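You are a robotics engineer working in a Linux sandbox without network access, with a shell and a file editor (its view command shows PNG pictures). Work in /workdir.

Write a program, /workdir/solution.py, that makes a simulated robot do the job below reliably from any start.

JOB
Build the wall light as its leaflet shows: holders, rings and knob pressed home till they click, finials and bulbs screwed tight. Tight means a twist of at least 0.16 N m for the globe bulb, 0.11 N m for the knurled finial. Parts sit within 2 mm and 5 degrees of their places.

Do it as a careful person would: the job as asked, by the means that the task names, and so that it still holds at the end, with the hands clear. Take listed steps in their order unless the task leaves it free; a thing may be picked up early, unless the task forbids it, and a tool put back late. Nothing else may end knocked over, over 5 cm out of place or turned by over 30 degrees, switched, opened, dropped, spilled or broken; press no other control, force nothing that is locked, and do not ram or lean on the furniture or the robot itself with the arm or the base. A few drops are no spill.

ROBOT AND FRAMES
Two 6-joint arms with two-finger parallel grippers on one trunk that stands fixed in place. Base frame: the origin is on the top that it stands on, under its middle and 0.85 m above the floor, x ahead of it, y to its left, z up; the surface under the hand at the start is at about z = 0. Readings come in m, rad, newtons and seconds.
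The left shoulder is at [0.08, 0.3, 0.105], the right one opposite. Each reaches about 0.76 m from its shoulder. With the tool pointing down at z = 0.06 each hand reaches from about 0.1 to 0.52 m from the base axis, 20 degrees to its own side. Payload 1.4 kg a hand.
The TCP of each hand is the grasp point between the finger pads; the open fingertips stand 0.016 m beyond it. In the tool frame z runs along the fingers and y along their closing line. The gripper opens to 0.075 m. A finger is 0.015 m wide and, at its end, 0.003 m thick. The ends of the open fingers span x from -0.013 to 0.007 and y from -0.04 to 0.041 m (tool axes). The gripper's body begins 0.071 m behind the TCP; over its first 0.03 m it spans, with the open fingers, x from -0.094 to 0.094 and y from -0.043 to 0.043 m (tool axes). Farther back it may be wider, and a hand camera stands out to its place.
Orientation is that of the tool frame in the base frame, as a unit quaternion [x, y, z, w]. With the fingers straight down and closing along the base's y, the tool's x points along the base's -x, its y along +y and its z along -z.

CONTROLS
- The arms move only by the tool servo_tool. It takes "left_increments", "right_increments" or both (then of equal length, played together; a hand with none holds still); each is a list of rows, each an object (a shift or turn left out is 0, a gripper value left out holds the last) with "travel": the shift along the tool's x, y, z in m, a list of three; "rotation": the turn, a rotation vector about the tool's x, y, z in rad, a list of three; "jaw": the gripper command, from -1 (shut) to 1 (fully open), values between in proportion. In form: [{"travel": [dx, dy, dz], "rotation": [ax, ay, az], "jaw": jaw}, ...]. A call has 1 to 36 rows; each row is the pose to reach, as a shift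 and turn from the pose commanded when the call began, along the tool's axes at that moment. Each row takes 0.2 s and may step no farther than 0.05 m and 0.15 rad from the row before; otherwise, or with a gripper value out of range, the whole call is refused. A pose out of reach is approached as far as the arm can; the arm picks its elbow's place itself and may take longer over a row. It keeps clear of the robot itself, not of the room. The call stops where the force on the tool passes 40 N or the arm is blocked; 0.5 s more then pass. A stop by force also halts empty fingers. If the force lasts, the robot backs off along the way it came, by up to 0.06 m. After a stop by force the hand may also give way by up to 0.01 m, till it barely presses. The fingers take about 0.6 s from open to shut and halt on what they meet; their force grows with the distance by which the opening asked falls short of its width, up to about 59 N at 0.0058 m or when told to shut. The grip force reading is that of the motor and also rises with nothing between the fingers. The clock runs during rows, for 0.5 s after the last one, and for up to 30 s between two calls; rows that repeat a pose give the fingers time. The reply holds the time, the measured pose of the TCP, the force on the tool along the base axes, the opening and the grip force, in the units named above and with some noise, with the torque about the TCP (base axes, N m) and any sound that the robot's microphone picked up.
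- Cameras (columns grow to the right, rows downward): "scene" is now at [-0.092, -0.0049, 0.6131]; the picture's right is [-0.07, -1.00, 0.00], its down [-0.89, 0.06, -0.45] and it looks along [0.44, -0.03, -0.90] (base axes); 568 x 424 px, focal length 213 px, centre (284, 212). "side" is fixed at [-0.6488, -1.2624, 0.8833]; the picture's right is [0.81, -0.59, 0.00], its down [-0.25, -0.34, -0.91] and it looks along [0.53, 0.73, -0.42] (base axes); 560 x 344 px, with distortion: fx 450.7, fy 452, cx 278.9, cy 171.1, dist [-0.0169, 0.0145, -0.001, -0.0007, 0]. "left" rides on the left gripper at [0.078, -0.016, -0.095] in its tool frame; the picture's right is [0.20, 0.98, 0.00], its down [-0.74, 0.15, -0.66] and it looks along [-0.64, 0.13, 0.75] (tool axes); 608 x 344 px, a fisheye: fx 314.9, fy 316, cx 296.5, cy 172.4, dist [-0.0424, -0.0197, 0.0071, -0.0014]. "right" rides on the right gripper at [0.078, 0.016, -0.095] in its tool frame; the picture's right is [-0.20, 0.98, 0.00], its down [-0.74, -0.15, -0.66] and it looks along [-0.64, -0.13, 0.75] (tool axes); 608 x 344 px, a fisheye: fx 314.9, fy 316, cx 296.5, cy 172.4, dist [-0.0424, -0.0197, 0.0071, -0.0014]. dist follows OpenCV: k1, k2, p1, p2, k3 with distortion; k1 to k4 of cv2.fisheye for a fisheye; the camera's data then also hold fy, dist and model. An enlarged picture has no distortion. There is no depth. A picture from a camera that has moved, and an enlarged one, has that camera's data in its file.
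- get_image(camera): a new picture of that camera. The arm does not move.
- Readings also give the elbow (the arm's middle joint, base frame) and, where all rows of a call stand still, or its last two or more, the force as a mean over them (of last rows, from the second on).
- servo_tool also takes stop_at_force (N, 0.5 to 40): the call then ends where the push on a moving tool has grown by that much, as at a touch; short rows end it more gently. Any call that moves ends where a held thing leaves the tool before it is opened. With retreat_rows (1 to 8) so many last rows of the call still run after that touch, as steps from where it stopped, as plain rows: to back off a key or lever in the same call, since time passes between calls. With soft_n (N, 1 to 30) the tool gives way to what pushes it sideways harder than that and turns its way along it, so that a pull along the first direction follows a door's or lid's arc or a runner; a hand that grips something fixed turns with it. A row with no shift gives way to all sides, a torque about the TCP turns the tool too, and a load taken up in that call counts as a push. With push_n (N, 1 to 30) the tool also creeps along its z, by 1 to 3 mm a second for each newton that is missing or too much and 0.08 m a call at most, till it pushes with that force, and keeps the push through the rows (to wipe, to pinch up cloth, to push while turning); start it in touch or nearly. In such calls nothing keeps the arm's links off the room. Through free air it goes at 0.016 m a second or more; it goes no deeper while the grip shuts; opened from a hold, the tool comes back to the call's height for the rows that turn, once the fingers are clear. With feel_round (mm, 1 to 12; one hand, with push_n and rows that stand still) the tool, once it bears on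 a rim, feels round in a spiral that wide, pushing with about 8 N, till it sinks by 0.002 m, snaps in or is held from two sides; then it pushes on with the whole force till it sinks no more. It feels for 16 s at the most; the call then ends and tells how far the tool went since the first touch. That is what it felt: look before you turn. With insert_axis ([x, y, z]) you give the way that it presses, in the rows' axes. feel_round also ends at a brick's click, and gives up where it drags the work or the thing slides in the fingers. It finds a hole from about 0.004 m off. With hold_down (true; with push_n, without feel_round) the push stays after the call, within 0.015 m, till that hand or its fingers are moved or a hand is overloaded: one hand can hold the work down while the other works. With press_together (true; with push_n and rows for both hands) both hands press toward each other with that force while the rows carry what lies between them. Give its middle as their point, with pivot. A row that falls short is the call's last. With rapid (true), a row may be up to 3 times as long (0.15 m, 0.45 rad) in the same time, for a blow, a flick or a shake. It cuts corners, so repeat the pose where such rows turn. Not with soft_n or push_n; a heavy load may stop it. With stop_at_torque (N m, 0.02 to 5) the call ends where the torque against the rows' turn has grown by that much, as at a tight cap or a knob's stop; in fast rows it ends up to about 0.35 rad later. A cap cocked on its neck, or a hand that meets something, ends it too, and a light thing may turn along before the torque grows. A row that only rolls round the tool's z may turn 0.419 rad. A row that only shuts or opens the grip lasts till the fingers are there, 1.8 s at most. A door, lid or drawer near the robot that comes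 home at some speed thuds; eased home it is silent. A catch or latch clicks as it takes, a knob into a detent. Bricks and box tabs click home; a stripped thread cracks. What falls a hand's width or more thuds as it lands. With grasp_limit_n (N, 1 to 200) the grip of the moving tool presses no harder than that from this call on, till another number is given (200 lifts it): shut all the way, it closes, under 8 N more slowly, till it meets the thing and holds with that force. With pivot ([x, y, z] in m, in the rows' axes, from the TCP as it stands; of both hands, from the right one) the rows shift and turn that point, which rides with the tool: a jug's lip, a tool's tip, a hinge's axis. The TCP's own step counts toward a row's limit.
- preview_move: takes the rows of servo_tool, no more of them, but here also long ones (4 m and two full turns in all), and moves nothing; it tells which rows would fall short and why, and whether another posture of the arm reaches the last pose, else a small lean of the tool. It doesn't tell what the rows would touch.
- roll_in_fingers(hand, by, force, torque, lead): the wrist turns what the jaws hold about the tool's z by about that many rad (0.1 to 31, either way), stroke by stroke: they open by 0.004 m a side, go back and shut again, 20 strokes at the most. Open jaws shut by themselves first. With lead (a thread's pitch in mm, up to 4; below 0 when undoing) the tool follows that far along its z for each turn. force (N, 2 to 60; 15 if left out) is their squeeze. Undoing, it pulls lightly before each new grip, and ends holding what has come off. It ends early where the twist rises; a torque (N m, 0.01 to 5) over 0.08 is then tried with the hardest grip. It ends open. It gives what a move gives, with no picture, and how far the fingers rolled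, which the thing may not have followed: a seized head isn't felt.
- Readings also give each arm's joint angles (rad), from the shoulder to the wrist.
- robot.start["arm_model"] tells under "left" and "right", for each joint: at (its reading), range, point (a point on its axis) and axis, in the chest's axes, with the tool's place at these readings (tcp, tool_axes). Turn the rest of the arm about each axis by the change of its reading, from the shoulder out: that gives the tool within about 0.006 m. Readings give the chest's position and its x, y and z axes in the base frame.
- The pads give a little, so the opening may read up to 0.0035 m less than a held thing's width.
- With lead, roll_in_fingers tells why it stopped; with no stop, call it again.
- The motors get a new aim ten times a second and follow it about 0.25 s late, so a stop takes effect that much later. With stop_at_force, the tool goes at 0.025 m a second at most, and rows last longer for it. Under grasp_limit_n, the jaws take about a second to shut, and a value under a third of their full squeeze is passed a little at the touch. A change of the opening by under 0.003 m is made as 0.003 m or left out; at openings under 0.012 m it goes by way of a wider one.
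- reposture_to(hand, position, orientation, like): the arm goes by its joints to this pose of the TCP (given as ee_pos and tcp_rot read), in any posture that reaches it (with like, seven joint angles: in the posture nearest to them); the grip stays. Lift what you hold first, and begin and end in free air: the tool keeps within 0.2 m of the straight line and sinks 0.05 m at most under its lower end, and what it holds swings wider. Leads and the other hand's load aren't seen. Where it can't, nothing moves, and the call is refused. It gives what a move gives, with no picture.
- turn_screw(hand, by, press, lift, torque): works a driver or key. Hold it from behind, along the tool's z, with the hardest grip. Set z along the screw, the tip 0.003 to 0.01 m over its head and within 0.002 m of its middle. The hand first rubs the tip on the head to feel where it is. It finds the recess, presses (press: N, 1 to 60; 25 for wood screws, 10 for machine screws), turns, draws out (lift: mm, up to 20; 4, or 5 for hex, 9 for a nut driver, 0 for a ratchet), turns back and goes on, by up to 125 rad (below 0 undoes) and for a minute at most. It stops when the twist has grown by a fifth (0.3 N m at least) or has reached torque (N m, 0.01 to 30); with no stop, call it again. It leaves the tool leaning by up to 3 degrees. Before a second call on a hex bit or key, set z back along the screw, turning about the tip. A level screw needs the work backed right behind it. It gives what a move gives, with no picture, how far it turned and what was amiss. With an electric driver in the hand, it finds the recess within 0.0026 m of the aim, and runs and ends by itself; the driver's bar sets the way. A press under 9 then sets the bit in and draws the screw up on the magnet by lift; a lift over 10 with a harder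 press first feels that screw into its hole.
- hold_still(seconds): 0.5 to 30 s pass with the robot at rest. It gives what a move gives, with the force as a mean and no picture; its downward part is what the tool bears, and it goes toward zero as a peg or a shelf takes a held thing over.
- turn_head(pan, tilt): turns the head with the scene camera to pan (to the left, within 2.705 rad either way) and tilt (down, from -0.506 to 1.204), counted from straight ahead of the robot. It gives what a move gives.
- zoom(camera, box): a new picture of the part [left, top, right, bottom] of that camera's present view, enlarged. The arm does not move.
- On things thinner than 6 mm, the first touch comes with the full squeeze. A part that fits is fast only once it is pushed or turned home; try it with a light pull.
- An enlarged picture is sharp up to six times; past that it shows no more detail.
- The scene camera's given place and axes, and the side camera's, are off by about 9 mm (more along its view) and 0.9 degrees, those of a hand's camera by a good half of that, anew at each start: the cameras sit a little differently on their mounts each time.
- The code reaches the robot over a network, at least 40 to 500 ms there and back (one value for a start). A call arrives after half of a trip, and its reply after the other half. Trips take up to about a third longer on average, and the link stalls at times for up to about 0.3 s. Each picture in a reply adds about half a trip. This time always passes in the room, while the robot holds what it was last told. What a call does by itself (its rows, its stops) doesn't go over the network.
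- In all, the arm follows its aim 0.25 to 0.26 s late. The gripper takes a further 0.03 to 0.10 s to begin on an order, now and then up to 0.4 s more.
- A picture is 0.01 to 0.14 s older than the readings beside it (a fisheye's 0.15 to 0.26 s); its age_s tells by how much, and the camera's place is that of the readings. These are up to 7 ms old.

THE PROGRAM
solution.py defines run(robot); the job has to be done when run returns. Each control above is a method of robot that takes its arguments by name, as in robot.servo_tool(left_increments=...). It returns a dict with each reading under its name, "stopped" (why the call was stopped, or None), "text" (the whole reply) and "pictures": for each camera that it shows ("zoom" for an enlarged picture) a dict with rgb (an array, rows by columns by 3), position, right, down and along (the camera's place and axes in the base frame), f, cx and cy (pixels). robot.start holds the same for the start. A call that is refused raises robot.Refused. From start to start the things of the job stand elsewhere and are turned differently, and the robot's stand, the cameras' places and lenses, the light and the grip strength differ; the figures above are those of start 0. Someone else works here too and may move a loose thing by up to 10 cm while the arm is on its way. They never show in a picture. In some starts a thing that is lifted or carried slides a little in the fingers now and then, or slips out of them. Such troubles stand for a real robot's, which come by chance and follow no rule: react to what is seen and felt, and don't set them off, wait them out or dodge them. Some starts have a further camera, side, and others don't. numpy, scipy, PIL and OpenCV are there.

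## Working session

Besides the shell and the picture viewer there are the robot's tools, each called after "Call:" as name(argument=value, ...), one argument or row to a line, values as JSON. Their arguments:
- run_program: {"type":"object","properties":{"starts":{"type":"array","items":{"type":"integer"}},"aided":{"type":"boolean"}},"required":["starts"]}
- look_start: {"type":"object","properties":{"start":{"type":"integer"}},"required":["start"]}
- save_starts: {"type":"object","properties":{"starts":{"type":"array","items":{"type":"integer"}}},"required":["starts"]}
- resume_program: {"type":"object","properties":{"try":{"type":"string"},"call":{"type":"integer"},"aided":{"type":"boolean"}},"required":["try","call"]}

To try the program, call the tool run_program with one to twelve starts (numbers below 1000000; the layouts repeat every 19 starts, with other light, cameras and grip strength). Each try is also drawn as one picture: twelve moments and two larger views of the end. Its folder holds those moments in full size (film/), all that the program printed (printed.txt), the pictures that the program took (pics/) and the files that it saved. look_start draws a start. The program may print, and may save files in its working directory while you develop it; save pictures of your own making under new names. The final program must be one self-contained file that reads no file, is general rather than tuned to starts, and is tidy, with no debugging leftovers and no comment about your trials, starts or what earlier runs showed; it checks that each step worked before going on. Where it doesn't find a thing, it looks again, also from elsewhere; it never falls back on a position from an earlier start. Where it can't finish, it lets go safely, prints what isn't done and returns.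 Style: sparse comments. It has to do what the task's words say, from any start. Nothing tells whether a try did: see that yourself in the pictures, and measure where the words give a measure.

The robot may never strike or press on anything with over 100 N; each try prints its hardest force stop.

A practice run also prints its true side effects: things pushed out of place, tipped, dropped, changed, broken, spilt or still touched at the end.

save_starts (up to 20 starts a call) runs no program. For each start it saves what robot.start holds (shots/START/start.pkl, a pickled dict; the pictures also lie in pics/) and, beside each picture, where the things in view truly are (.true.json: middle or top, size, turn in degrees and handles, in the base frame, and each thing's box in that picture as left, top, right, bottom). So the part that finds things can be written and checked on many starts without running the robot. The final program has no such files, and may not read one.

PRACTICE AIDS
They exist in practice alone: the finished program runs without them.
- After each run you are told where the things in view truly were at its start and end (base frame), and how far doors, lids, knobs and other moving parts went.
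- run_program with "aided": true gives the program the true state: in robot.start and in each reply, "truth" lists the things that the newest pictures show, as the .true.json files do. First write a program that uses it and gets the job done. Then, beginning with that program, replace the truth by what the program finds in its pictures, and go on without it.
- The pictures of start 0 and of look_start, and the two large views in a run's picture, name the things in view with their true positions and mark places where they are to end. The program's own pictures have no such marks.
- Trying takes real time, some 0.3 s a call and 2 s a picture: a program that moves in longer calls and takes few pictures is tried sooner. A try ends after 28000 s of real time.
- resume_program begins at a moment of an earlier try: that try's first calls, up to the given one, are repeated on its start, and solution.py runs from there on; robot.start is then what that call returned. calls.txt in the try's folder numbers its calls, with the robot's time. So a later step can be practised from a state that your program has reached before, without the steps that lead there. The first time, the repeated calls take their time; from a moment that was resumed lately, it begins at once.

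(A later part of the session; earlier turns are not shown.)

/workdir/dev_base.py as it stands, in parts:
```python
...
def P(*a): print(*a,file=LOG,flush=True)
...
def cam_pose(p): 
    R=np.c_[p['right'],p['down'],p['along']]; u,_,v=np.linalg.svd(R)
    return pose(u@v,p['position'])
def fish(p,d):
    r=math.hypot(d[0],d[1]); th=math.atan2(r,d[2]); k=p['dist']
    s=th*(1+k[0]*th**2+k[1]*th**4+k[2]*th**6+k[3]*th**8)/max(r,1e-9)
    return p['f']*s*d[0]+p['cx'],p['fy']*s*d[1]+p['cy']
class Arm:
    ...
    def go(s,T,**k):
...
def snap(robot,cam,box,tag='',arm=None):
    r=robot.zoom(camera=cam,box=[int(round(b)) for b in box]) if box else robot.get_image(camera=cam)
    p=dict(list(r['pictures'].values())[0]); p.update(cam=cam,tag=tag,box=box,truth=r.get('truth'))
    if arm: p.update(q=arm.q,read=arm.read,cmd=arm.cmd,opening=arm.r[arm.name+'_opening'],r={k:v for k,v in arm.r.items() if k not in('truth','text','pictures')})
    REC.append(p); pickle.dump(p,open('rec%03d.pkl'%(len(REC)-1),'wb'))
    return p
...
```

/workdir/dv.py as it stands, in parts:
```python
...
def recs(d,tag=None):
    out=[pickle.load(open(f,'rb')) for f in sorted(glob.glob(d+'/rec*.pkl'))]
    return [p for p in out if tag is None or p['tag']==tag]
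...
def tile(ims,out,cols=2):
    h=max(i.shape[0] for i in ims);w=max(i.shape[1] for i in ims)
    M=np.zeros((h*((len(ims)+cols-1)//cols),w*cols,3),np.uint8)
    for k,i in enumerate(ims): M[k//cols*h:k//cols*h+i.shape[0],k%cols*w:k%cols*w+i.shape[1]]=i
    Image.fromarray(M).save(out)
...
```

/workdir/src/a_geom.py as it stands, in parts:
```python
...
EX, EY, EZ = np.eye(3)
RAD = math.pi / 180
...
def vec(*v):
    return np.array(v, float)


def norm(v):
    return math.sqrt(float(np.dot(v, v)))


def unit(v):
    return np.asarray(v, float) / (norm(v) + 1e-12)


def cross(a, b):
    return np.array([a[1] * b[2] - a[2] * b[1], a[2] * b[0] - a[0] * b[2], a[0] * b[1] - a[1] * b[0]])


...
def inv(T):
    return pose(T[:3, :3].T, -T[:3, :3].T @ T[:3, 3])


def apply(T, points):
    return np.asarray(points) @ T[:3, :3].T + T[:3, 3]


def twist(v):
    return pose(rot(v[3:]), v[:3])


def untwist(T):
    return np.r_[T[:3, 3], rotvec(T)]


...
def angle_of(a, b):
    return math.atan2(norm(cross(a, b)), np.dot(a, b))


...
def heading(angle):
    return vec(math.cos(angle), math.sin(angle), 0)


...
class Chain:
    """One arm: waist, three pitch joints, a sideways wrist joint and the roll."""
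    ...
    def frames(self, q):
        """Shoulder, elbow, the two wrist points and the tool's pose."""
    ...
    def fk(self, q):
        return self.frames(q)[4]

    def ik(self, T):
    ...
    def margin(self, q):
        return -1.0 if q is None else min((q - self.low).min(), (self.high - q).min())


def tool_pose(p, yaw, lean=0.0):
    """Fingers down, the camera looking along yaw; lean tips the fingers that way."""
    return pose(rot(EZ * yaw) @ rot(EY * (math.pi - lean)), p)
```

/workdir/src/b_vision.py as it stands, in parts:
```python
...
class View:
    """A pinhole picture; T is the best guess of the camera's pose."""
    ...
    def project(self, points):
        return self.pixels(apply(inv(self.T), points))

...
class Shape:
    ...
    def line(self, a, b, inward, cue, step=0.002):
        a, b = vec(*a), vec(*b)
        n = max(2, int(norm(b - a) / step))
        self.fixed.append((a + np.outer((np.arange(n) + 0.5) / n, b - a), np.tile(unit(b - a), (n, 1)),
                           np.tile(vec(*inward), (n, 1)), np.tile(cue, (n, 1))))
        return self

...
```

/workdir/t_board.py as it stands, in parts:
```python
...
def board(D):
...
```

View /workdir/tmp/a.png

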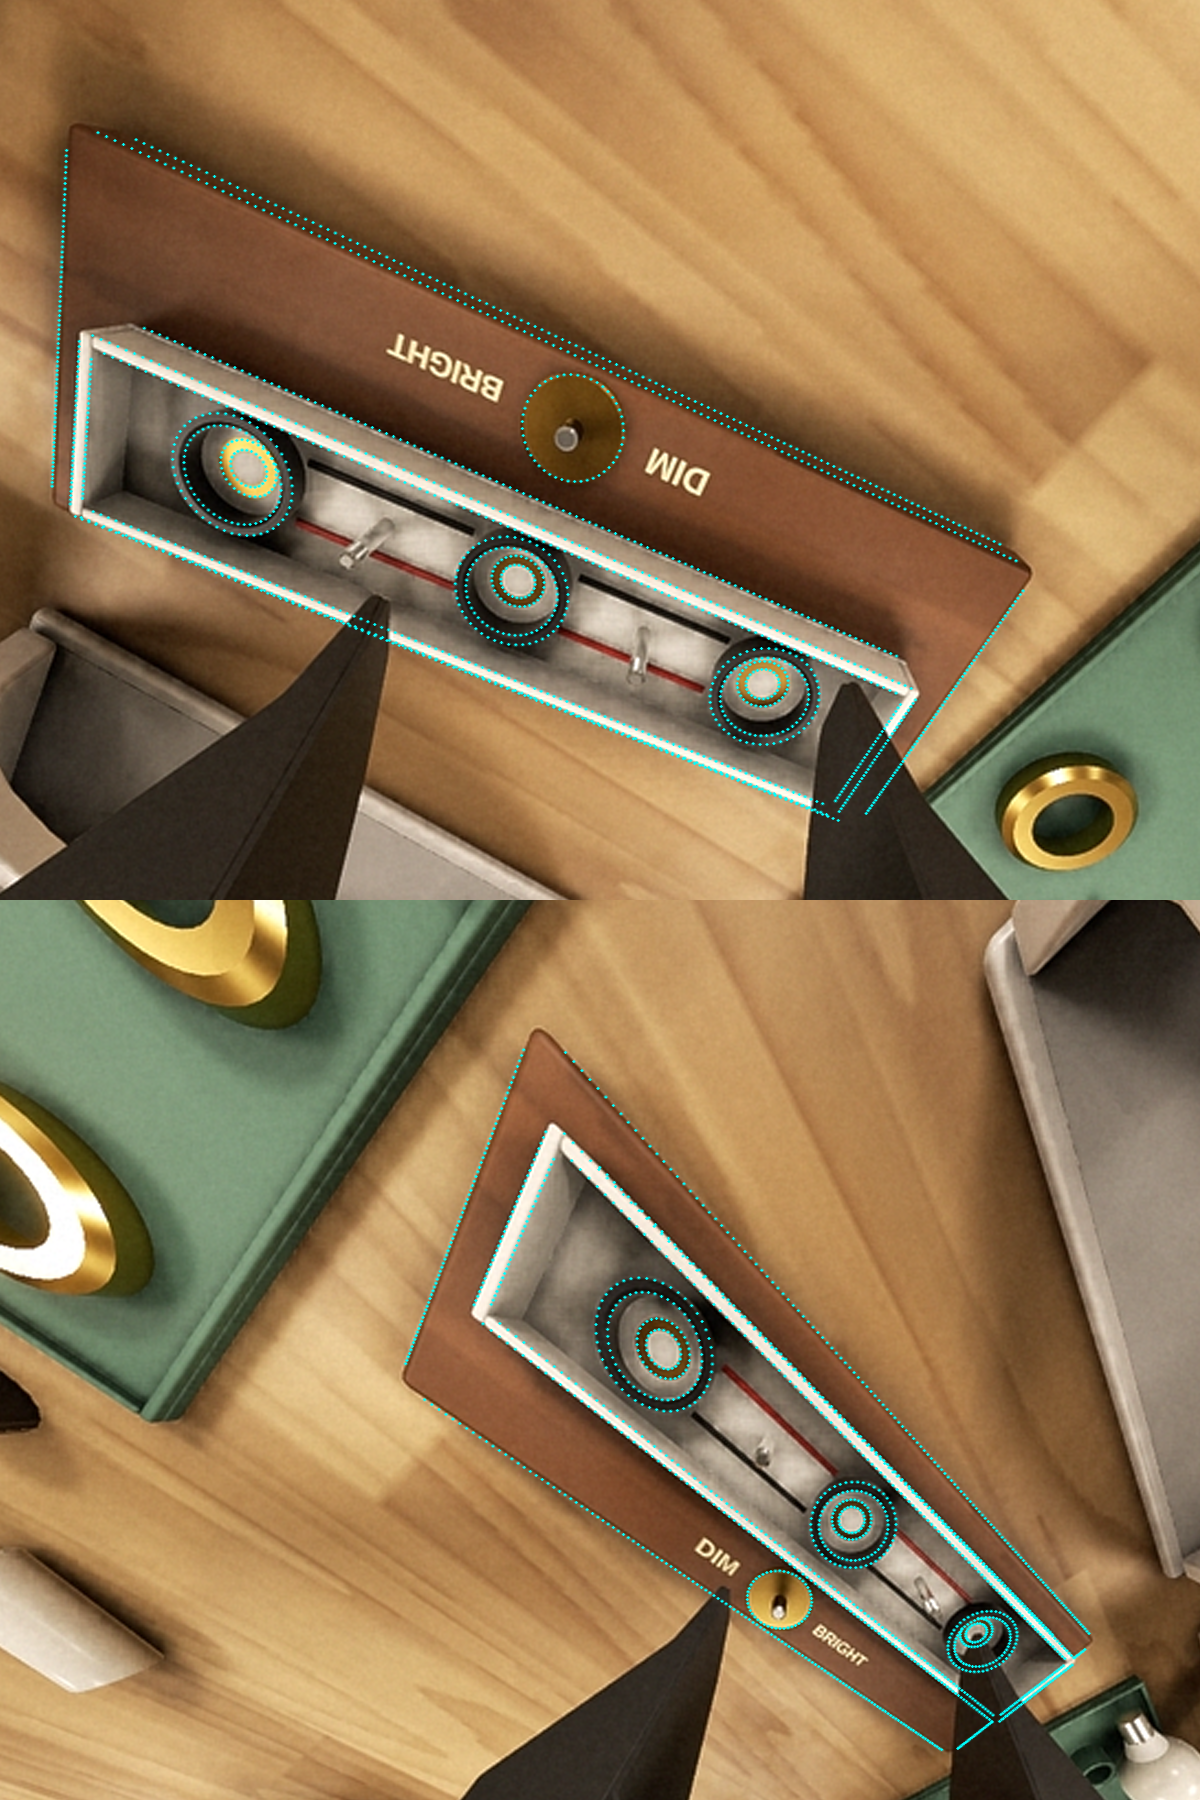

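```bash
cd /workdir; cat > t_cal.py <<'E'
exec(open('t_board.py').read().split('if __name__')[0]); exec(open('ba.py').read())
D=pickle.load(open('tmp/D.pkl','rb')); k=80/80.21; D={a:b*k for a,b in D.items()}
out=pickle.load(open('tmp/bf.pkl','rb'))
for o in out:
    v=View(o['p']); f=Fit(v,board(D),o['C'],o['C'],np.diag([.03]*3+[.2]*3),reaches=(10,7,7,5,3,2,2)); o['C']=f.C; o['q']=f.quality; o['info']=f.info; o['told']=v.told
    del o['p']['rgb']
pickle.dump(out,open('tmp/bf2.pkl','wb')); print(np.round([o['q'] for o in out],2))
E
python3 t_cal.py; cat > t_cal2.py <<'E'
exec(open('dv.py').read())
from scipy.optimize import least_squares
out=pickle.load(open('tmp/bf2.pkl','rb'))
st=pickle.load(open('shots/0/start.pkl','rb'))
for d in ('006_start0','006_start19','006_start2'):
  for h in ('left','right'):
    O=[o for o in out if o['d']==d and o['p']['cam']==h]
    c=Chain(st['arm_model'][h],vec(*st['chest position']))
    eye=untwist(np.eye(4)); E=[inv(c.fk(o['p']['q']))@o['told'] for o in O]
    eye=E[0]@twist(np.mean([untwist(inv(E[0])@e) for e in E],0))
    if d=='006_start0': print(h,eye)
    for o in O: o['qq']=c.ik(o['told']@inv(eye))
    def res(x):
        r=[]
        for o in O:
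            T=c.fk(o['qq']+x[:6])@twist(x[6:12])@eye@o['C']
            e=untwist(inv(o['B']@twist([x[12],x[13],0,0,0,x[14]]))@T); r+=list(e*[1e3,1e3,1e3,200,200,200])
        return np.r_[r,x[:6]/.1,x[6:9]/.01,x[9:12]/.02,x[12:14]/.0005,x[14]/.005]
    s=least_squares(res,np.zeros(15)); e=s.fun[:-15].reshape(-1,6)/[1,1,1,200*RAD,200*RAD,200*RAD]
    print(d,h,'dq deg',np.round(s.x[:6]/RAD,2),'eye',np.round(s.x[6:9]*1e3,1),np.round(s.x[9:12]/RAD,2),'rms',np.round(e.std(0),2))
E
python3 t_cal2.py
```

```text
[0.74 0.78 0.8  0.82 0.71 0.81 0.85 0.66 0.69 0.81 0.92 0.7  0.89 0.73 0.89 0.73 0.84 0.86 0.73 0.8  0.67 0.76 0.65 0.82 0.81 0.73 0.8  0.78 0.93 0.67 0.75 0.82 0.76 0.88 0.71 0.7  0.8  0.8  0.66
 0.8  0.86 0.68 0.67 0.82 0.86 0.7  0.88 0.75 0.89 0.71 0.85 0.9  0.71 0.81 0.64 0.73 0.66 0.81 0.85 0.72 0.79 0.78 0.92 0.68 0.76 0.85 0.77 0.84 0.9  0.75 0.87 0.87 0.78 0.72 0.83 0.83 0.93 0.88
 0.85 0.85 0.74 0.97 0.78 0.87 0.73 0.87 0.92 0.74 0.88 0.77 0.95 0.92 0.78 0.75 0.95 0.74 0.75 0.73 0.71 0.77 0.79 0.71]
left [[ 0.2022 -0.7385 -0.6433  0.0786]
 [ 0.9794  0.1524  0.1328 -0.0158]
 [-0.     -0.6568  0.754  -0.0951]
 [ 0.      0.      0.      1.    ]]
006_start0 left dq deg [-2.36  1.02  0.31  2.75 -1.61  3.02] eye [ 4.1  3.  -2.7] [ 0.3   0.41 -0.15] rms [0.84 1.39 1.2  0.27 0.15 0.21]
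right [[-0.2038 -0.7388 -0.6424  0.0785]
 [ 0.979  -0.1534 -0.1341  0.0162]
 [ 0.0006 -0.6562  0.7546 -0.0949]
 [ 0.      0.      0.      1.    ]]
006_start0 right dq deg [-1.2   1.65 -0.32  1.89 -0.19 -1.7 ] eye [0.6 7.3 4.8] [-0.08  0.76 -0.14] rms [0.88 0.94 1.42 0.12 0.17 0.27]
006_start19 left dq deg [-2.34  1.03  0.37  2.68 -1.58  2.26] eye [ 1.6 -4.3  0.8] [ 0.4   0.63 -0.05] rms [0.84 1.38 1.35 0.32 0.2  0.23]
006_start19 right dq deg [-1.23  1.48 -0.09  1.71 -0.21 -1.38] eye [2.4 0.9 1.9] [-0.79  0.39 -0.06] rms [0.92 1.   1.35 0.09 0.14 0.29]
006_start2 left dq deg [ 2.09 -1.92  4.36 -6.03  0.8   0.77] eye [-2.9 -0.4 -0.1] [ 0.13  0.28 -0.03] rms [0.93 0.98 1.58 0.33 0.21 0.17]
006_start2 right dq deg [ 1.14  0.3   0.78 -1.03  2.44  2.67] eye [ 2.4 -0.  15.2] [-0.26  0.63  0.11] rms [0.74 0.56 0.74 0.23 0.19 0.12]
```

```bash
cd /workdir; cat > t_cal3.py <<'E'
exec(open('dv.py').read())
from scipy.optimize import least_squares
out=pickle.load(open('tmp/bf2.pkl','rb'))
st=pickle.load(open('shots/0/start.pkl','rb'))
def grav(c,q):
    sh,el,wr,ce,T=c.frames(q); o=heading(-c.side*q[0]); l=heading(math.pi/2-c.side*q[0])
    hand=apply(T,(-0.044,0,-0.11)); ms=[((sh+el)/2,1.2),((el+wr)/2,1.0),((wr+ce)/2,0.75),(hand,0.8)]
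    tq=lambda p,a,mm: sum(cross(x-p,-EZ*9.8*m)@a for x,m in mm)
    a5=c.side*cross(unit(ce-wr),l)
    return vec(0,tq(sh,l,ms),tq(el,l,ms[1:]),tq(wr,l,ms[2:]),tq(ce,a5,ms[3:]),0)
for d in ('006_start0','006_start19','006_start2'):
  for h in ('left',):
    O=[o for o in out if o['d']==d and o['p']['cam']==h]
    c=Chain(st['arm_model'][h],vec(*st['chest position']))
    E=[inv(c.fk(o['p']['q']))@o['told'] for o in O]
    eye=E[0]@twist(np.mean([untwist(inv(E[0])@e) for e in E],0))
    prev=np.array(st['arm_model'][h]['at'])[c.used]
    for o in O:
        o['qq']=c.ik(o['told']@inv(eye)); o['dir']=np.clip((o['qq']-prev)/0.03,-1,1); prev=o['qq']; o['g']=grav(c,o['qq']); o['lag']=c.ik(o['p']['cmd'])-o['qq']
    qm=np.mean([o['qq'] for o in O],0)
    for terms in ([],['dir'],['g'],['lag'],['q'],['dir','g'],['dir','g','q'],['dir','g','sg']):
      def res(x):
        r=[]
        for o in O:
            q=o['qq']+x[:6]
            for k,t in enumerate(terms): q=q+x[15+6*k:21+6*k]*{'dir':o['dir'],'g':o['g'],'lag':o['lag']*10,'q':o['qq']-qm,'sg':np.tanh(o['g']/.05)}[t]
            T=c.fk(q)@twist(x[6:12])@eye@o['C']
            e=untwist(inv(o['B']@twist([x[12],x[13],0,0,0,x[14]]))@T); r+=list(e*[1e3,1e3,1e3,200,200,200]*3)
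        return np.r_[r,x[:6]/.1,x[6:9]/.01,x[9:12]/.02,x[12:14]/.0005,x[14]/.005,x[15:]/.03]
      s=least_squares(res,np.zeros(15+6*len(terms))); e=s.fun[:6*len(O)].reshape(-1,6)/3/[1,1,1,200*RAD,200*RAD,200*RAD]
      print(d,terms,'rms',np.round(e.std(0),2),[np.round(s.x[15+6*k:21+6*k]*1e3,1).tolist() for k in range(len(terms))], np.round(s.x[6:9]*1e3,1))
    print('lag',np.std([o['lag'] for o in O],0),np.mean([o['lag'] for o in O],0))
E
python3 t_cal3.py
```

```text
006_start0 [] rms [0.8  1.34 1.11 0.24 0.14 0.21] [] [ 4.   3.2 -2.6]
006_start0 ['dir'] rms [0.78 0.88 0.93 0.2  0.16 0.13] [[-3.0, -2.5, -0.8, -1.1, -0.2, 0.0]] [ 3.5  3.  -2.6]
006_start0 ['g'] rms [0.76 1.32 1.08 0.23 0.17 0.21] [[0.0, -0.6, -0.0, 6.4, 1.5, 0.0]] [ 4.   3.2 -1.5]
006_start0 ['lag'] rms [0.82 0.9  0.86 0.2  0.17 0.14] [[-52.5, -14.4, 1.7, -7.3, 7.1, -3.0]] [ 3.6  3.1 -2.9]
006_start0 ['q'] rms [0.76 1.29 1.11 0.22 0.16 0.18] [[-12.4, -15.5, -7.6, -1.0, 2.9, -0.8]] [ 3.7  3.  -5.2]
006_start0 ['dir', 'g'] rms [0.71 0.84 0.93 0.2  0.17 0.13] [[-3.2, -2.3, -0.6, -0.4, -0.6, 0.0], [-0.0, 0.0, 2.1, 5.1, -3.7, 0.0]] [ 3.5  3.  -2. ]
006_start0 ['dir', 'g', 'q'] rms [0.64 0.71 0.88 0.2  0.14 0.13] [[-3.1, -1.3, 0.7, -0.9, -0.6, 0.2], [-0.0, 1.6, -0.5, 28.0, 10.9, -0.0], [-3.1, -12.7, 3.1, 30.7, 9.5, -0.3]] [ 3.3  3.1 -4.1]
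006_start0 ['dir', 'g', 'sg'] rms [0.61 0.82 0.93 0.21 0.16 0.13] [[-3.3, -2.0, -0.1, -0.2, -0.5, 0.1], [0.0, -0.0, 2.6, 0.2, -22.4, 0.0], [-0.0, 1.6, -1.0, 2.6, 2.1, 0.0]] [ 3.5  3.1 -2.2]
lag [0.0051 0.013  0.0082 0.0054 0.0069 0.0078] [ 0.0014 -0.0071  0.0021 -0.0009 -0.0002 -0.0001]
006_start19 [] rms [0.8  1.33 1.24 0.29 0.19 0.23] [] [ 1.5 -4.1  1. ]
006_start19 ['dir'] rms [0.81 0.89 1.   0.27 0.22 0.15] [[-2.9, -2.9, -1.0, -1.0, -0.0, -0.2]] [ 1.  -4.2  0.8]
006_start19 ['g'] rms [0.77 1.3  1.21 0.29 0.22 0.23] [[-0.0, -0.6, 0.6, 5.8, 2.8, 0.0]] [ 1.5 -4.1  2.2]
006_start19 ['lag'] rms [0.78 0.89 1.07 0.25 0.23 0.15] [[-50.2, -19.3, -13.1, -23.2, 4.7, -10.2]] [ 1.2 -4.2  0.2]
006_start19 ['q'] rms [0.78 1.28 1.24 0.29 0.21 0.19] [[-10.8, -14.7, -6.7, -0.5, 2.7, -1.0]] [ 1.2 -4.2 -1.4]
006_start19 ['dir', 'g'] rms [0.74 0.83 1.01 0.27 0.23 0.14] [[-3.1, -2.8, -0.9, -0.5, -0.3, -0.2], [-0.0, 0.2, 3.3, 4.0, -2.0, 0.0]] [ 1.  -4.2  1.5]
006_start19 ['dir', 'g', 'q'] rms [0.66 0.7  0.96 0.27 0.2  0.14] [[-3.1, -1.8, 0.4, -0.9, -0.4, 0.1], [-0.0, 0.1, 2.1, 27.0, 10.2, 0.0], [-1.5, 0.2, 3.4, 30.9, 8.5, -0.5]] [ 0.8 -4.2 -0.3]
006_start19 ['dir', 'g', 'sg'] rms [0.62 0.8  1.01 0.28 0.21 0.14] [[-3.2, -2.5, -0.4, -0.2, -0.3, -0.1], [0.0, 0.2, 4.0, -2.1, -20.7, -0.0], [0.0, 1.4, -1.5, 3.1, 2.1, 0.0]] [ 1.  -4.2  1.2]
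lag [0.0051 0.0133 0.0097 0.0049 0.0074 0.0085] [ 0.0018 -0.0055  0.0009 -0.0012  0.0003  0.0008]
006_start2 [] rms [0.57 0.76 0.94 0.34 0.15 0.17] [] [-2.2 -0.7  2.9]
006_start2 ['dir'] rms [0.61 0.5  0.84 0.33 0.17 0.07] [[-2.6, 0.4, -1.0, -0.2, -0.5, -0.4]] [-2.6 -0.7  2. ]
006_start2 ['g'] rms [0.54 0.81 0.57 0.33 0.2  0.17] [[-0.0, 3.2, -8.2, 13.8, 19.7, 0.0]] [-2.6 -0.6  3.3]
006_start2 ['lag'] rms [0.57 0.63 0.87 0.33 0.17 0.11] [[-45.6, 8.0, -7.6, -3.3, -4.0, -12.9]] [-2.4 -0.7  2.3]
006_start2 ['q'] rms [0.53 0.78 0.64 0.33 0.21 0.17] [[3.3, 16.7, -10.9, -11.0, -6.6, -1.4]] [-2.5 -0.6  2.9]
006_start2 ['dir', 'g'] rms [0.58 0.6  0.56 0.34 0.19 0.07] [[-2.3, -0.6, -0.9, -0.2, -0.2, -0.4], [-0.0, 2.7, -9.5, 14.2, 18.0, 0.0]] [-2.8 -0.7  2.7]
006_start2 ['dir', 'g', 'q'] rms [0.45 0.48 0.59 0.33 0.2  0.12] [[-2.9, -0.2, -0.3, -0.4, -0.3, -0.6], [0.0, 8.2, -16.6, 21.2, 9.7, 0.0], [10.3, -46.6, -7.0, 1.5, 0.2, -0.6]] [-2.7 -0.7  2.3]
006_start2 ['dir', 'g', 'sg'] rms [0.54 0.64 0.55 0.32 0.19 0.08] [[-2.0, -0.6, -0.9, -0.2, -0.1, -0.5], [0.0, 2.6, -10.7, 12.8, -17.8, -0.0], [0.0, -3.3, 9.3, 0.6, 3.8, 0.0]] [-2.7 -0.7  2.6]
lag [0.0038 0.0077 0.0099 0.0064 0.0068 0.0073] [ 0.001  -0.0029  0.0001  0.0001 -0.001  -0.0013]
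```

```bash
cd /workdir
cat > exp.py <<'E'
CAL={'left':(vec(-2.36,1.02,.31,2.75,-1.61,3.02)*RAD,twist(np.r_[vec(4.1,3,-2.7)/1e3,vec(.3,.41,-.15)*RAD])),
     'right':(vec(-1.2,1.65,-.32,1.89,-.19,-1.7)*RAD,twist(np.r_[vec(.6,7.3,4.8)/1e3,vec(-.08,.76,-.14)*RAD]))}
def tocmd(A,T):
    q=A.chain.ik(T)
    if q is None: return None
    q=q-CAL[A.name][0]
    return A.chain.fk(q) if A.chain.margin(q)>0.04 else None
def zoom(A,p,half,tag):
    C=A.chain.fk(A.q+CAL[A.name][0])@CAL[A.name][1]@A.eye
    d=apply(inv(C),p); u,v=fish(A.lens,d); h=half/norm(d)*315
    u=min(max(u,3),605); v=min(max(v,2),342); hu=min(h,u,608-u); hv=min(h*0.7,v,344-v)
    return snap(A.robot,A.name,[u-hu,v-hv,u+hu,v+hv],tag,A)
def views(A,p,half,tag,n=4,h=0.085):
    p=vec(*p); got=[]
    for yaw in np.arange(-180,180,10)*RAD:
        for lean in (0,15,30):
            T0=tool_pose(p*0,yaw,lean*RAD); ray=T0[:3,:3]@unit(vec(-0.36,0,0.93))
            cam=p-ray*(h+0.095)/-ray[2]; T=tool_pose(cam-T0[:3,:3]@vec(0.078,0,-0.095),yaw,lean*RAD)
            if T[2,3]>h-0.005 and tocmd(A,T) is not None and T[0,3]<0.45 and norm((T[:3,3]-A.chain.base)[:2])>0.17: got.append(tocmd(A,T)); break
    for T in [got[int(i)] for i in np.linspace(0,len(got)-1,n)] if got else []:
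        A.go(T); zoom(A,p,half,tag)
def run(robot):
    L,R=Arm(robot,'left'),Arm(robot,'right'); hl,hr=L.cmd.copy(),R.cmd.copy()
    views(L,(0.328,0.198,0.011),0.03,'rosette')
    views(L,(0.33,0.365,0.012),0.04,'finial',5,0.06)
    views(L,(0.408,0.29,0.013),0.07,'plate')
    views(L,(0.235,0.318,0.031),0.035,'holder_up',4,0.1)
    views(L,(0.09,0.153,0.013),0.04,'holder',4)
    views(L,(0.158,0.361,0.013),0.04,'holder2',3)
    views(L,(0.168,0.19,0.01),0.03,'knob',3)
    L.go(hl)
    views(R,(0.238,-0.224,0.012),0.04,'shade',4,0.1)
    views(R,(0.312,-0.231,0.013),0.03,'ring',4,0.1)
    views(R,(0.428,-0.226,0.024),0.05,'bulb',4,0.115)
    views(R,(0.396,-0.308,0.042),0.05,'bulb_up',3,0.12)
    R.go(hr)
    robot.turn_head(pan=0.0,tilt=0.7); sc=snap(robot,'scene',None,'scene'); C=cam_pose(sc)
    rng=np.random.default_rng(0)
    for name,ax in (('y',EY),('-y',-EY),('x',EX),('-x',-EX)):
        best=None
        for k in range(30000):
            q=rng.uniform([-0.3,-0.5,0.8,-1.3,0.3,-1.9],[1.4,0.9,2.2,1.4,2.8,1.9]); T=L.chain.fk(q+CAL['left'][0]); m=apply(T,(0,0,-0.06))
            if not(0.2<m[0]<0.42 and -0.08<m[1]<0.15 and 0.2<m[2]<0.45 and T[2,3]>0.17): continue
            e=angle_of(T[:3,:3]@ax,C[:3,3]-m)
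            if best is None or e<best[0]: best=(e,q,m)
        P(name,best); L.go(L.chain.fk(best[1])); d=apply(inv(C),best[2]); u,v=sc['f']*d[:2]/d[2]+(sc['cx'],sc['cy']); h=0.125/d[2]*sc['f']
        snap(robot,'scene',[u-h*1.33,v-h,u+h*1.33,v+h],'grip'+name,L)
    L.go(hl)
E
cat src/a_geom.py dev_base.py exp.py > solution.py
```

```text
(no output)
```

Call:
run_program(
  starts=[0],
)

```text
start 0: the program ran to its end; ended at 181 s after 77 calls; force stops 0; side effects: none; picture: runs/007_start0/film.png
truly, at the start (base frame, m): light backboard middle [0.351, -0.002, 0.027], turned -78.0 degrees; rosette middle [0.328, 0.198, 0.011], turned 145.0 degrees; amber shade middle [0.238, -0.224, 0.012], turned -90.0 degrees; rosette middle [0.305, 0.297, 0.011], turned 105.0 degrees; amber shade middle [0.238, -0.312, 0.012], turned -90.0 degrees; rosette middle [0.236, 0.198, 0.011], turned -114.0 degrees; amber shade middle [0.238, -0.4, 0.012], turned -90.0 degrees; cover plate middle [0.408, 0.29, 0.013], turned -90.0 degrees; lamp holder middle [0.09, 0.153, 0.013], turned 66.0 degrees; shade ring middle [0.312, -0.231, 0.013], turned -163.0 degrees; globe bulb middle [0.428, -0.226, 0.024], turned 28.0 degrees; lamp holder middle [0.158, 0.361, 0.013], turned 125.0 degrees; shade ring middle [0.337, -0.3, 0.013], turned -175.0 degrees; globe bulb middle [0.396, -0.308, 0.042], turned -90.0 degrees; lamp holder middle [0.235, 0.318, 0.031], turned -90.0 degrees; shade ring middle [0.323, -0.409, 0.013], turned 26.0 degrees
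truly, at the end (base frame, m): light backboard middle [0.351, -0.002, 0.027], turned -78.0 degrees; rosette middle [0.328, 0.198, 0.011], turned 145.0 degrees; amber shade middle [0.238, -0.224, 0.012], turned -90.0 degrees; rosette middle [0.305, 0.297, 0.011], turned 105.0 degrees; amber shade middle [0.238, -0.312, 0.012], turned -90.0 degrees; rosette middle [0.236, 0.198, 0.011], turned -114.0 degrees; amber shade middle [0.238, -0.4, 0.012], turned -90.0 degrees; cover plate middle [0.408, 0.29, 0.013], turned -90.0 degrees; lamp holder middle [0.09, 0.153, 0.013], turned 66.0 degrees; shade ring middle [0.312, -0.231, 0.013], turned -163.0 degrees; globe bulb middle [0.428, -0.226, 0.024], turned 28.0 degrees; lamp holder middle [0.158, 0.361, 0.013], turned 125.0 degrees; shade ring middle [0.337, -0.3, 0.013], turned -175.0 degrees; globe bulb middle [0.396, -0.308, 0.042], turned -90.0 degrees; lamp holder middle [0.235, 0.318, 0.031], turned -90.0 degrees; shade ring middle [0.323, -0.409, 0.013], turned 26.0 degrees
```

```bash
cd /workdir; d=$(ls -d runs/* | tail -1); cat $d/log.txt; python3 - <<E
exec(open('dv.py').read())
rs=recs('$d'); print([(i,p['tag']) for i,p in enumerate(rs)])
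tile([cv2.resize(p['rgb'],(270,270),interpolation=cv2.INTER_AREA) for p in rs if p['cam']!='scene'],'tmp/a.png',7)
E
```

```text
y (0.39297484143678757, array([0.2851, 0.3456, 1.7012, 1.1801, 0.4659, 1.8616]), array([0.3815, 0.1028, 0.2044]))
-y (0.05922377515723365, array([ 0.2412, -0.0385,  1.3969,  0.0888,  0.4693,  0.3773]), array([0.3811, 0.1289, 0.4395]))
x (0.0638122951610318, array([ 0.7615, -0.0092,  1.5864,  0.5072,  0.5469,  1.6757]), array([ 0.2458, -0.0143,  0.3784]))
-x (0.022856375025766127, array([ 0.8012, -0.1176,  1.7287, -0.4271,  0.8558, -0.9138]), array([ 0.3298, -0.0216,  0.4391]))
[(0, 'rosette'), (1, 'rosette'), (2, 'rosette'), (3, 'rosette'), (4, 'finial'), (5, 'finial'), (6, 'finial'), (7, 'finial'), (8, 'finial'), (9, 'plate'), (10, 'plate'), (11, 'plate'), (12, 'plate'), (13, 'holder_up'), (14, 'holder_up'), (15, 'holder_up'), (16, 'holder_up'), (17, 'shade'), (18, 'shade'), (19, 'shade'), (20, 'shade'), (21, 'ring'), (22, 'ring'), (23, 'ring'), (24, 'ring'), (25, 'bulb'), (26, 'bulb'), (27, 'bulb'), (28, 'bulb'), (29, 'bulb_up'), (30, 'bulb_up'), (31, 'bulb_up'), (32, 'scene'), (33, 'gripy'), (34, 'grip-y'), (35, 'gripx'), (36, 'grip-x')]
```

View /workdir/tmp/a.png

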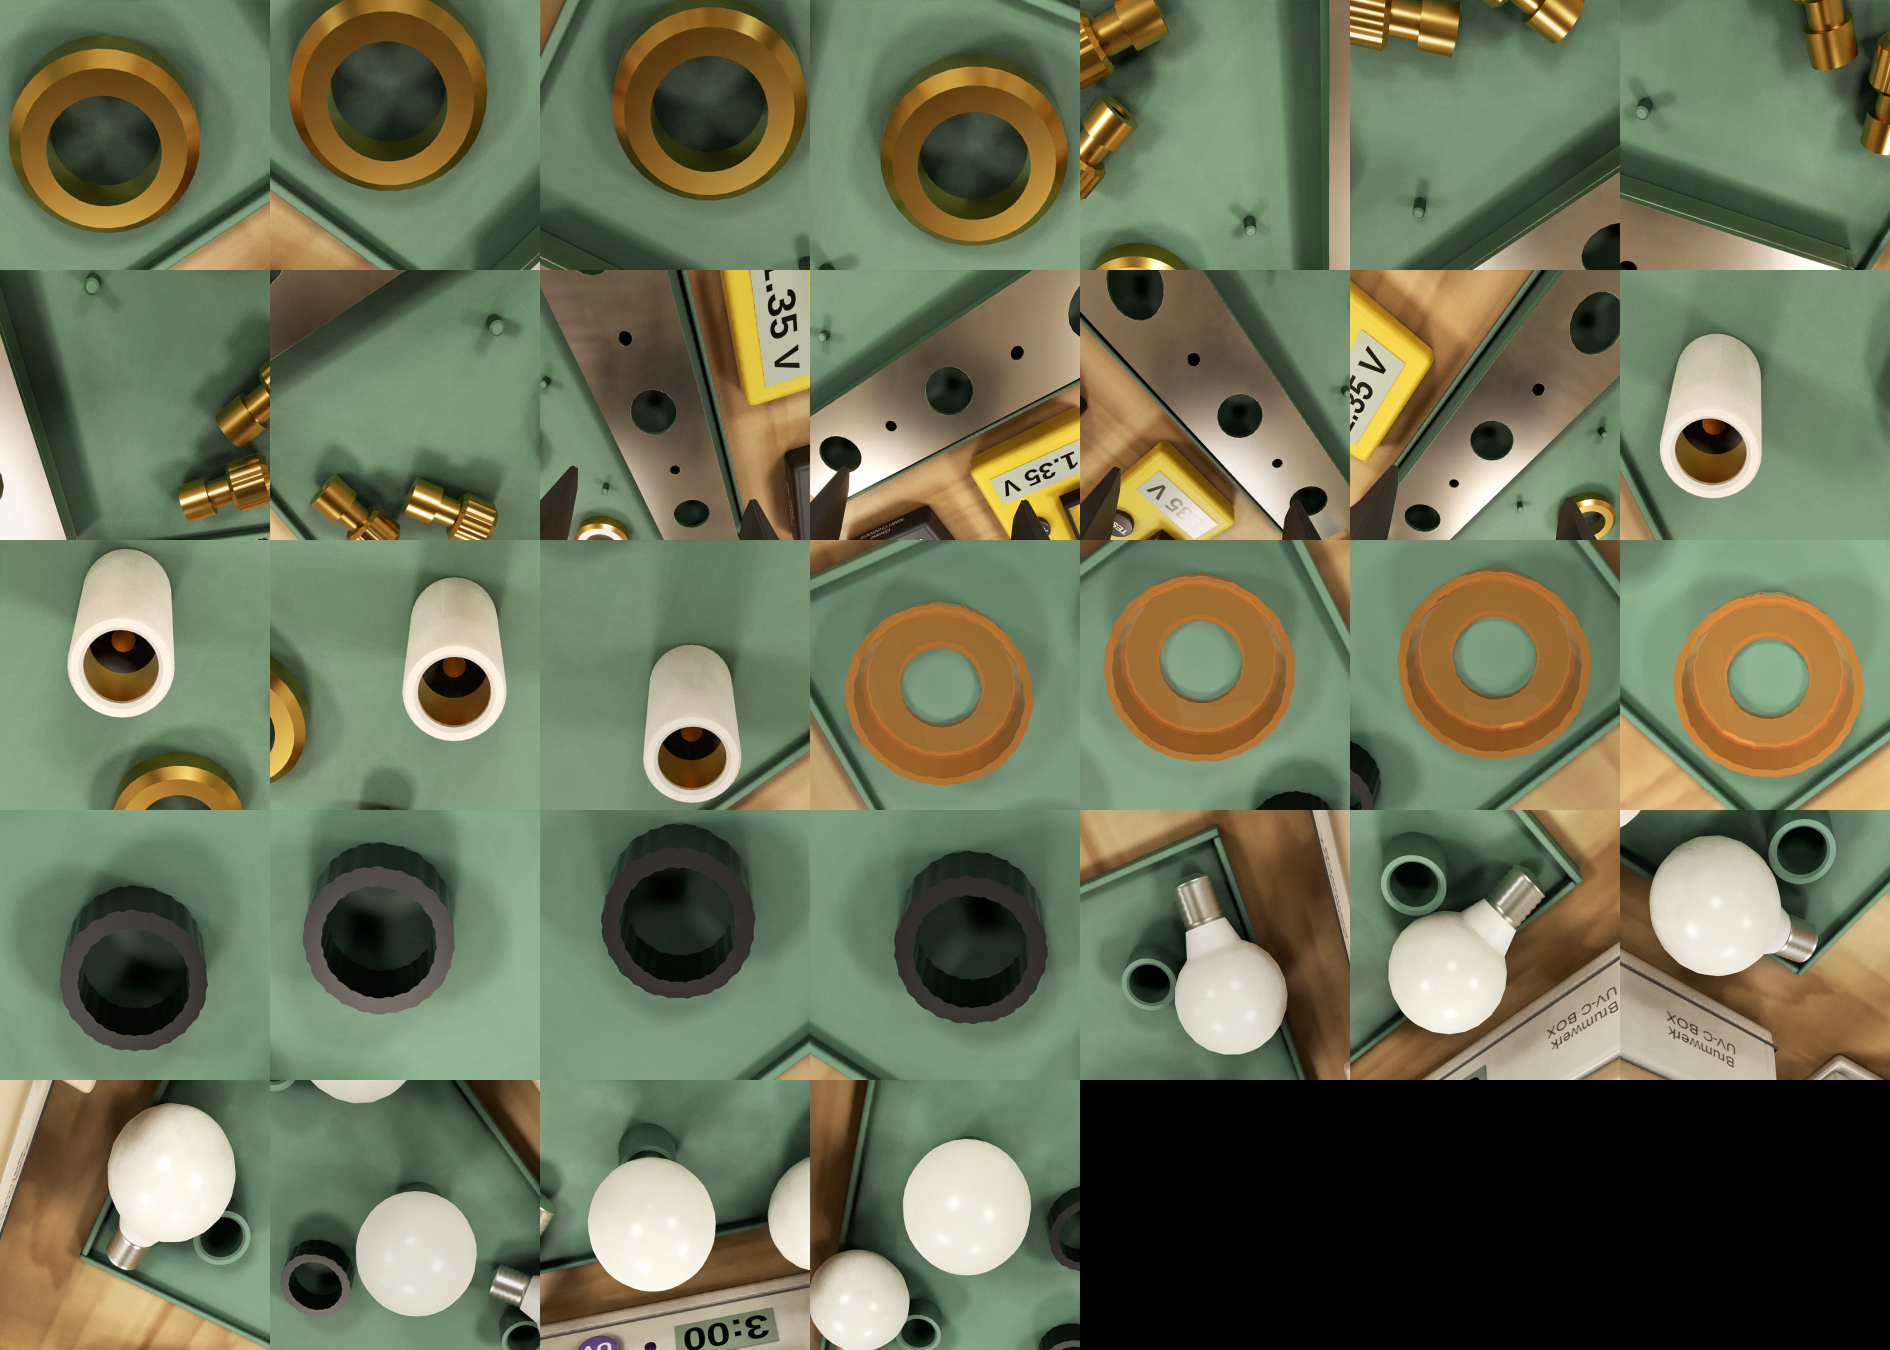

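```bash
cd /workdir; cat > t_grip.py <<'E'
exec(open('dv.py').read())
st=pickle.load(open('shots/0/start.pkl','rb')); c=Chain(st['arm_model']['left'],vec(*st['chest position']))
dq=vec(-2.36,1.02,.31,2.75,-1.61,3.02)*RAD
rs=recs('runs/007_start0')[33:]; ims=[]
for p in rs:
    v=View(p); T=c.fk(p['q']+dq); k=1.6; im=cv2.resize(np.clip(255*(v.rgb/255.)**.6,0,255).astype(np.uint8),None,fx=k,fy=k,interpolation=cv2.INTER_CUBIC)
    side='y' in p['tag']
    pt=lambda a,z: tuple(np.round(v.project(apply(T,(a,0,z) if side else (-0.003,a,z)))*k).astype(int))
    for a in np.arange(-0.1,0.101,0.02):
        cv2.line(im,pt(a,-0.18),pt(a,0.02),(255,0,255) if abs(a)<1e-6 else (0,255,255),1); cv2.putText(im,'%d'%round(a*1e3),pt(a,0.027),0,0.4,(255,0,0))
    for z in np.arange(-0.18,0.021,0.02):
        cv2.line(im,pt(-.1,z),pt(.1,z),(255,0,255) if abs(z)<1e-6 else (0,255,255),1); cv2.putText(im,'%d'%round(z*1e3),pt(.105,z),0,0.4,(255,0,0))
    ims.append(im); print(apply(inv(T),v.T[:3,3]))
tile(ims,'tmp/a.png')
E
python3 t_grip.py
```

```text
[ 0.2425  0.5948 -0.0356]
[-0.0108 -0.5128 -0.0427]
[ 0.4073 -0.0326 -0.061 ]
[-0.4528 -0.0049 -0.0563]
```

View /workdir/tmp/a.png

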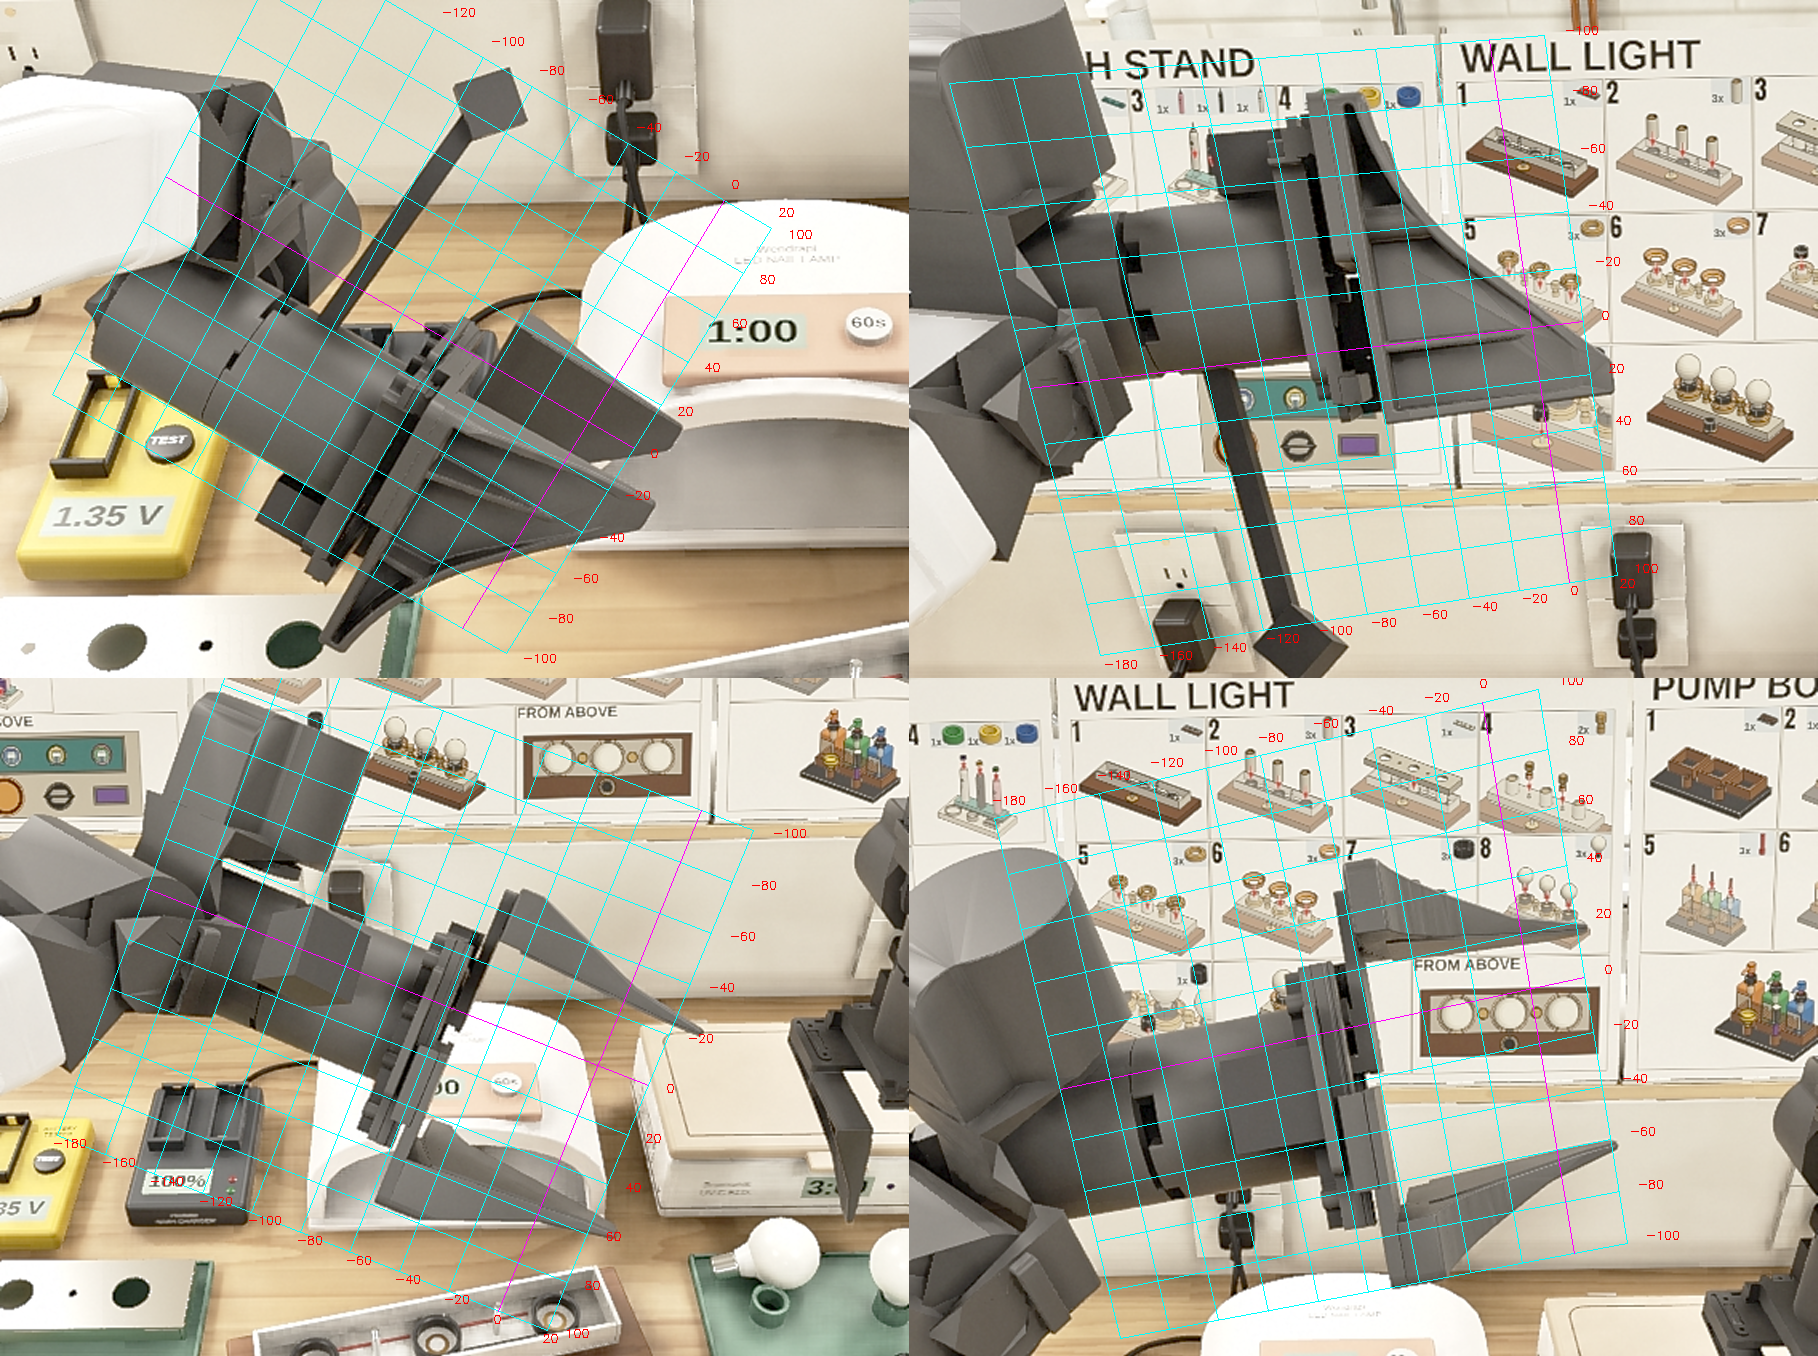

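```bash
cd /workdir
python3 - <<'E'
exec(open('dv.py').read())
rs=recs('runs/006_start0','fingers'); ims=[]
for p in (rs[1],rs[6]):
    print(p['opening'],p['f'],p['cx'],p['cy'])
    ims.append(cv2.resize(np.clip(255*(p['rgb']/255.)**.5,0,255).astype(np.uint8),None,fx=1.5,fy=1.5,interpolation=cv2.INTER_CUBIC))
print([p['opening'] for p in rs])
tile(ims,'tmp/a.png')
E
```

```text
0.049 680.1 307.9 336.3
0.026 680.1 307.9 336.3
[0.075, 0.049, 0.026, 0.0, 0.075, 0.049, 0.026, 0.0]
```

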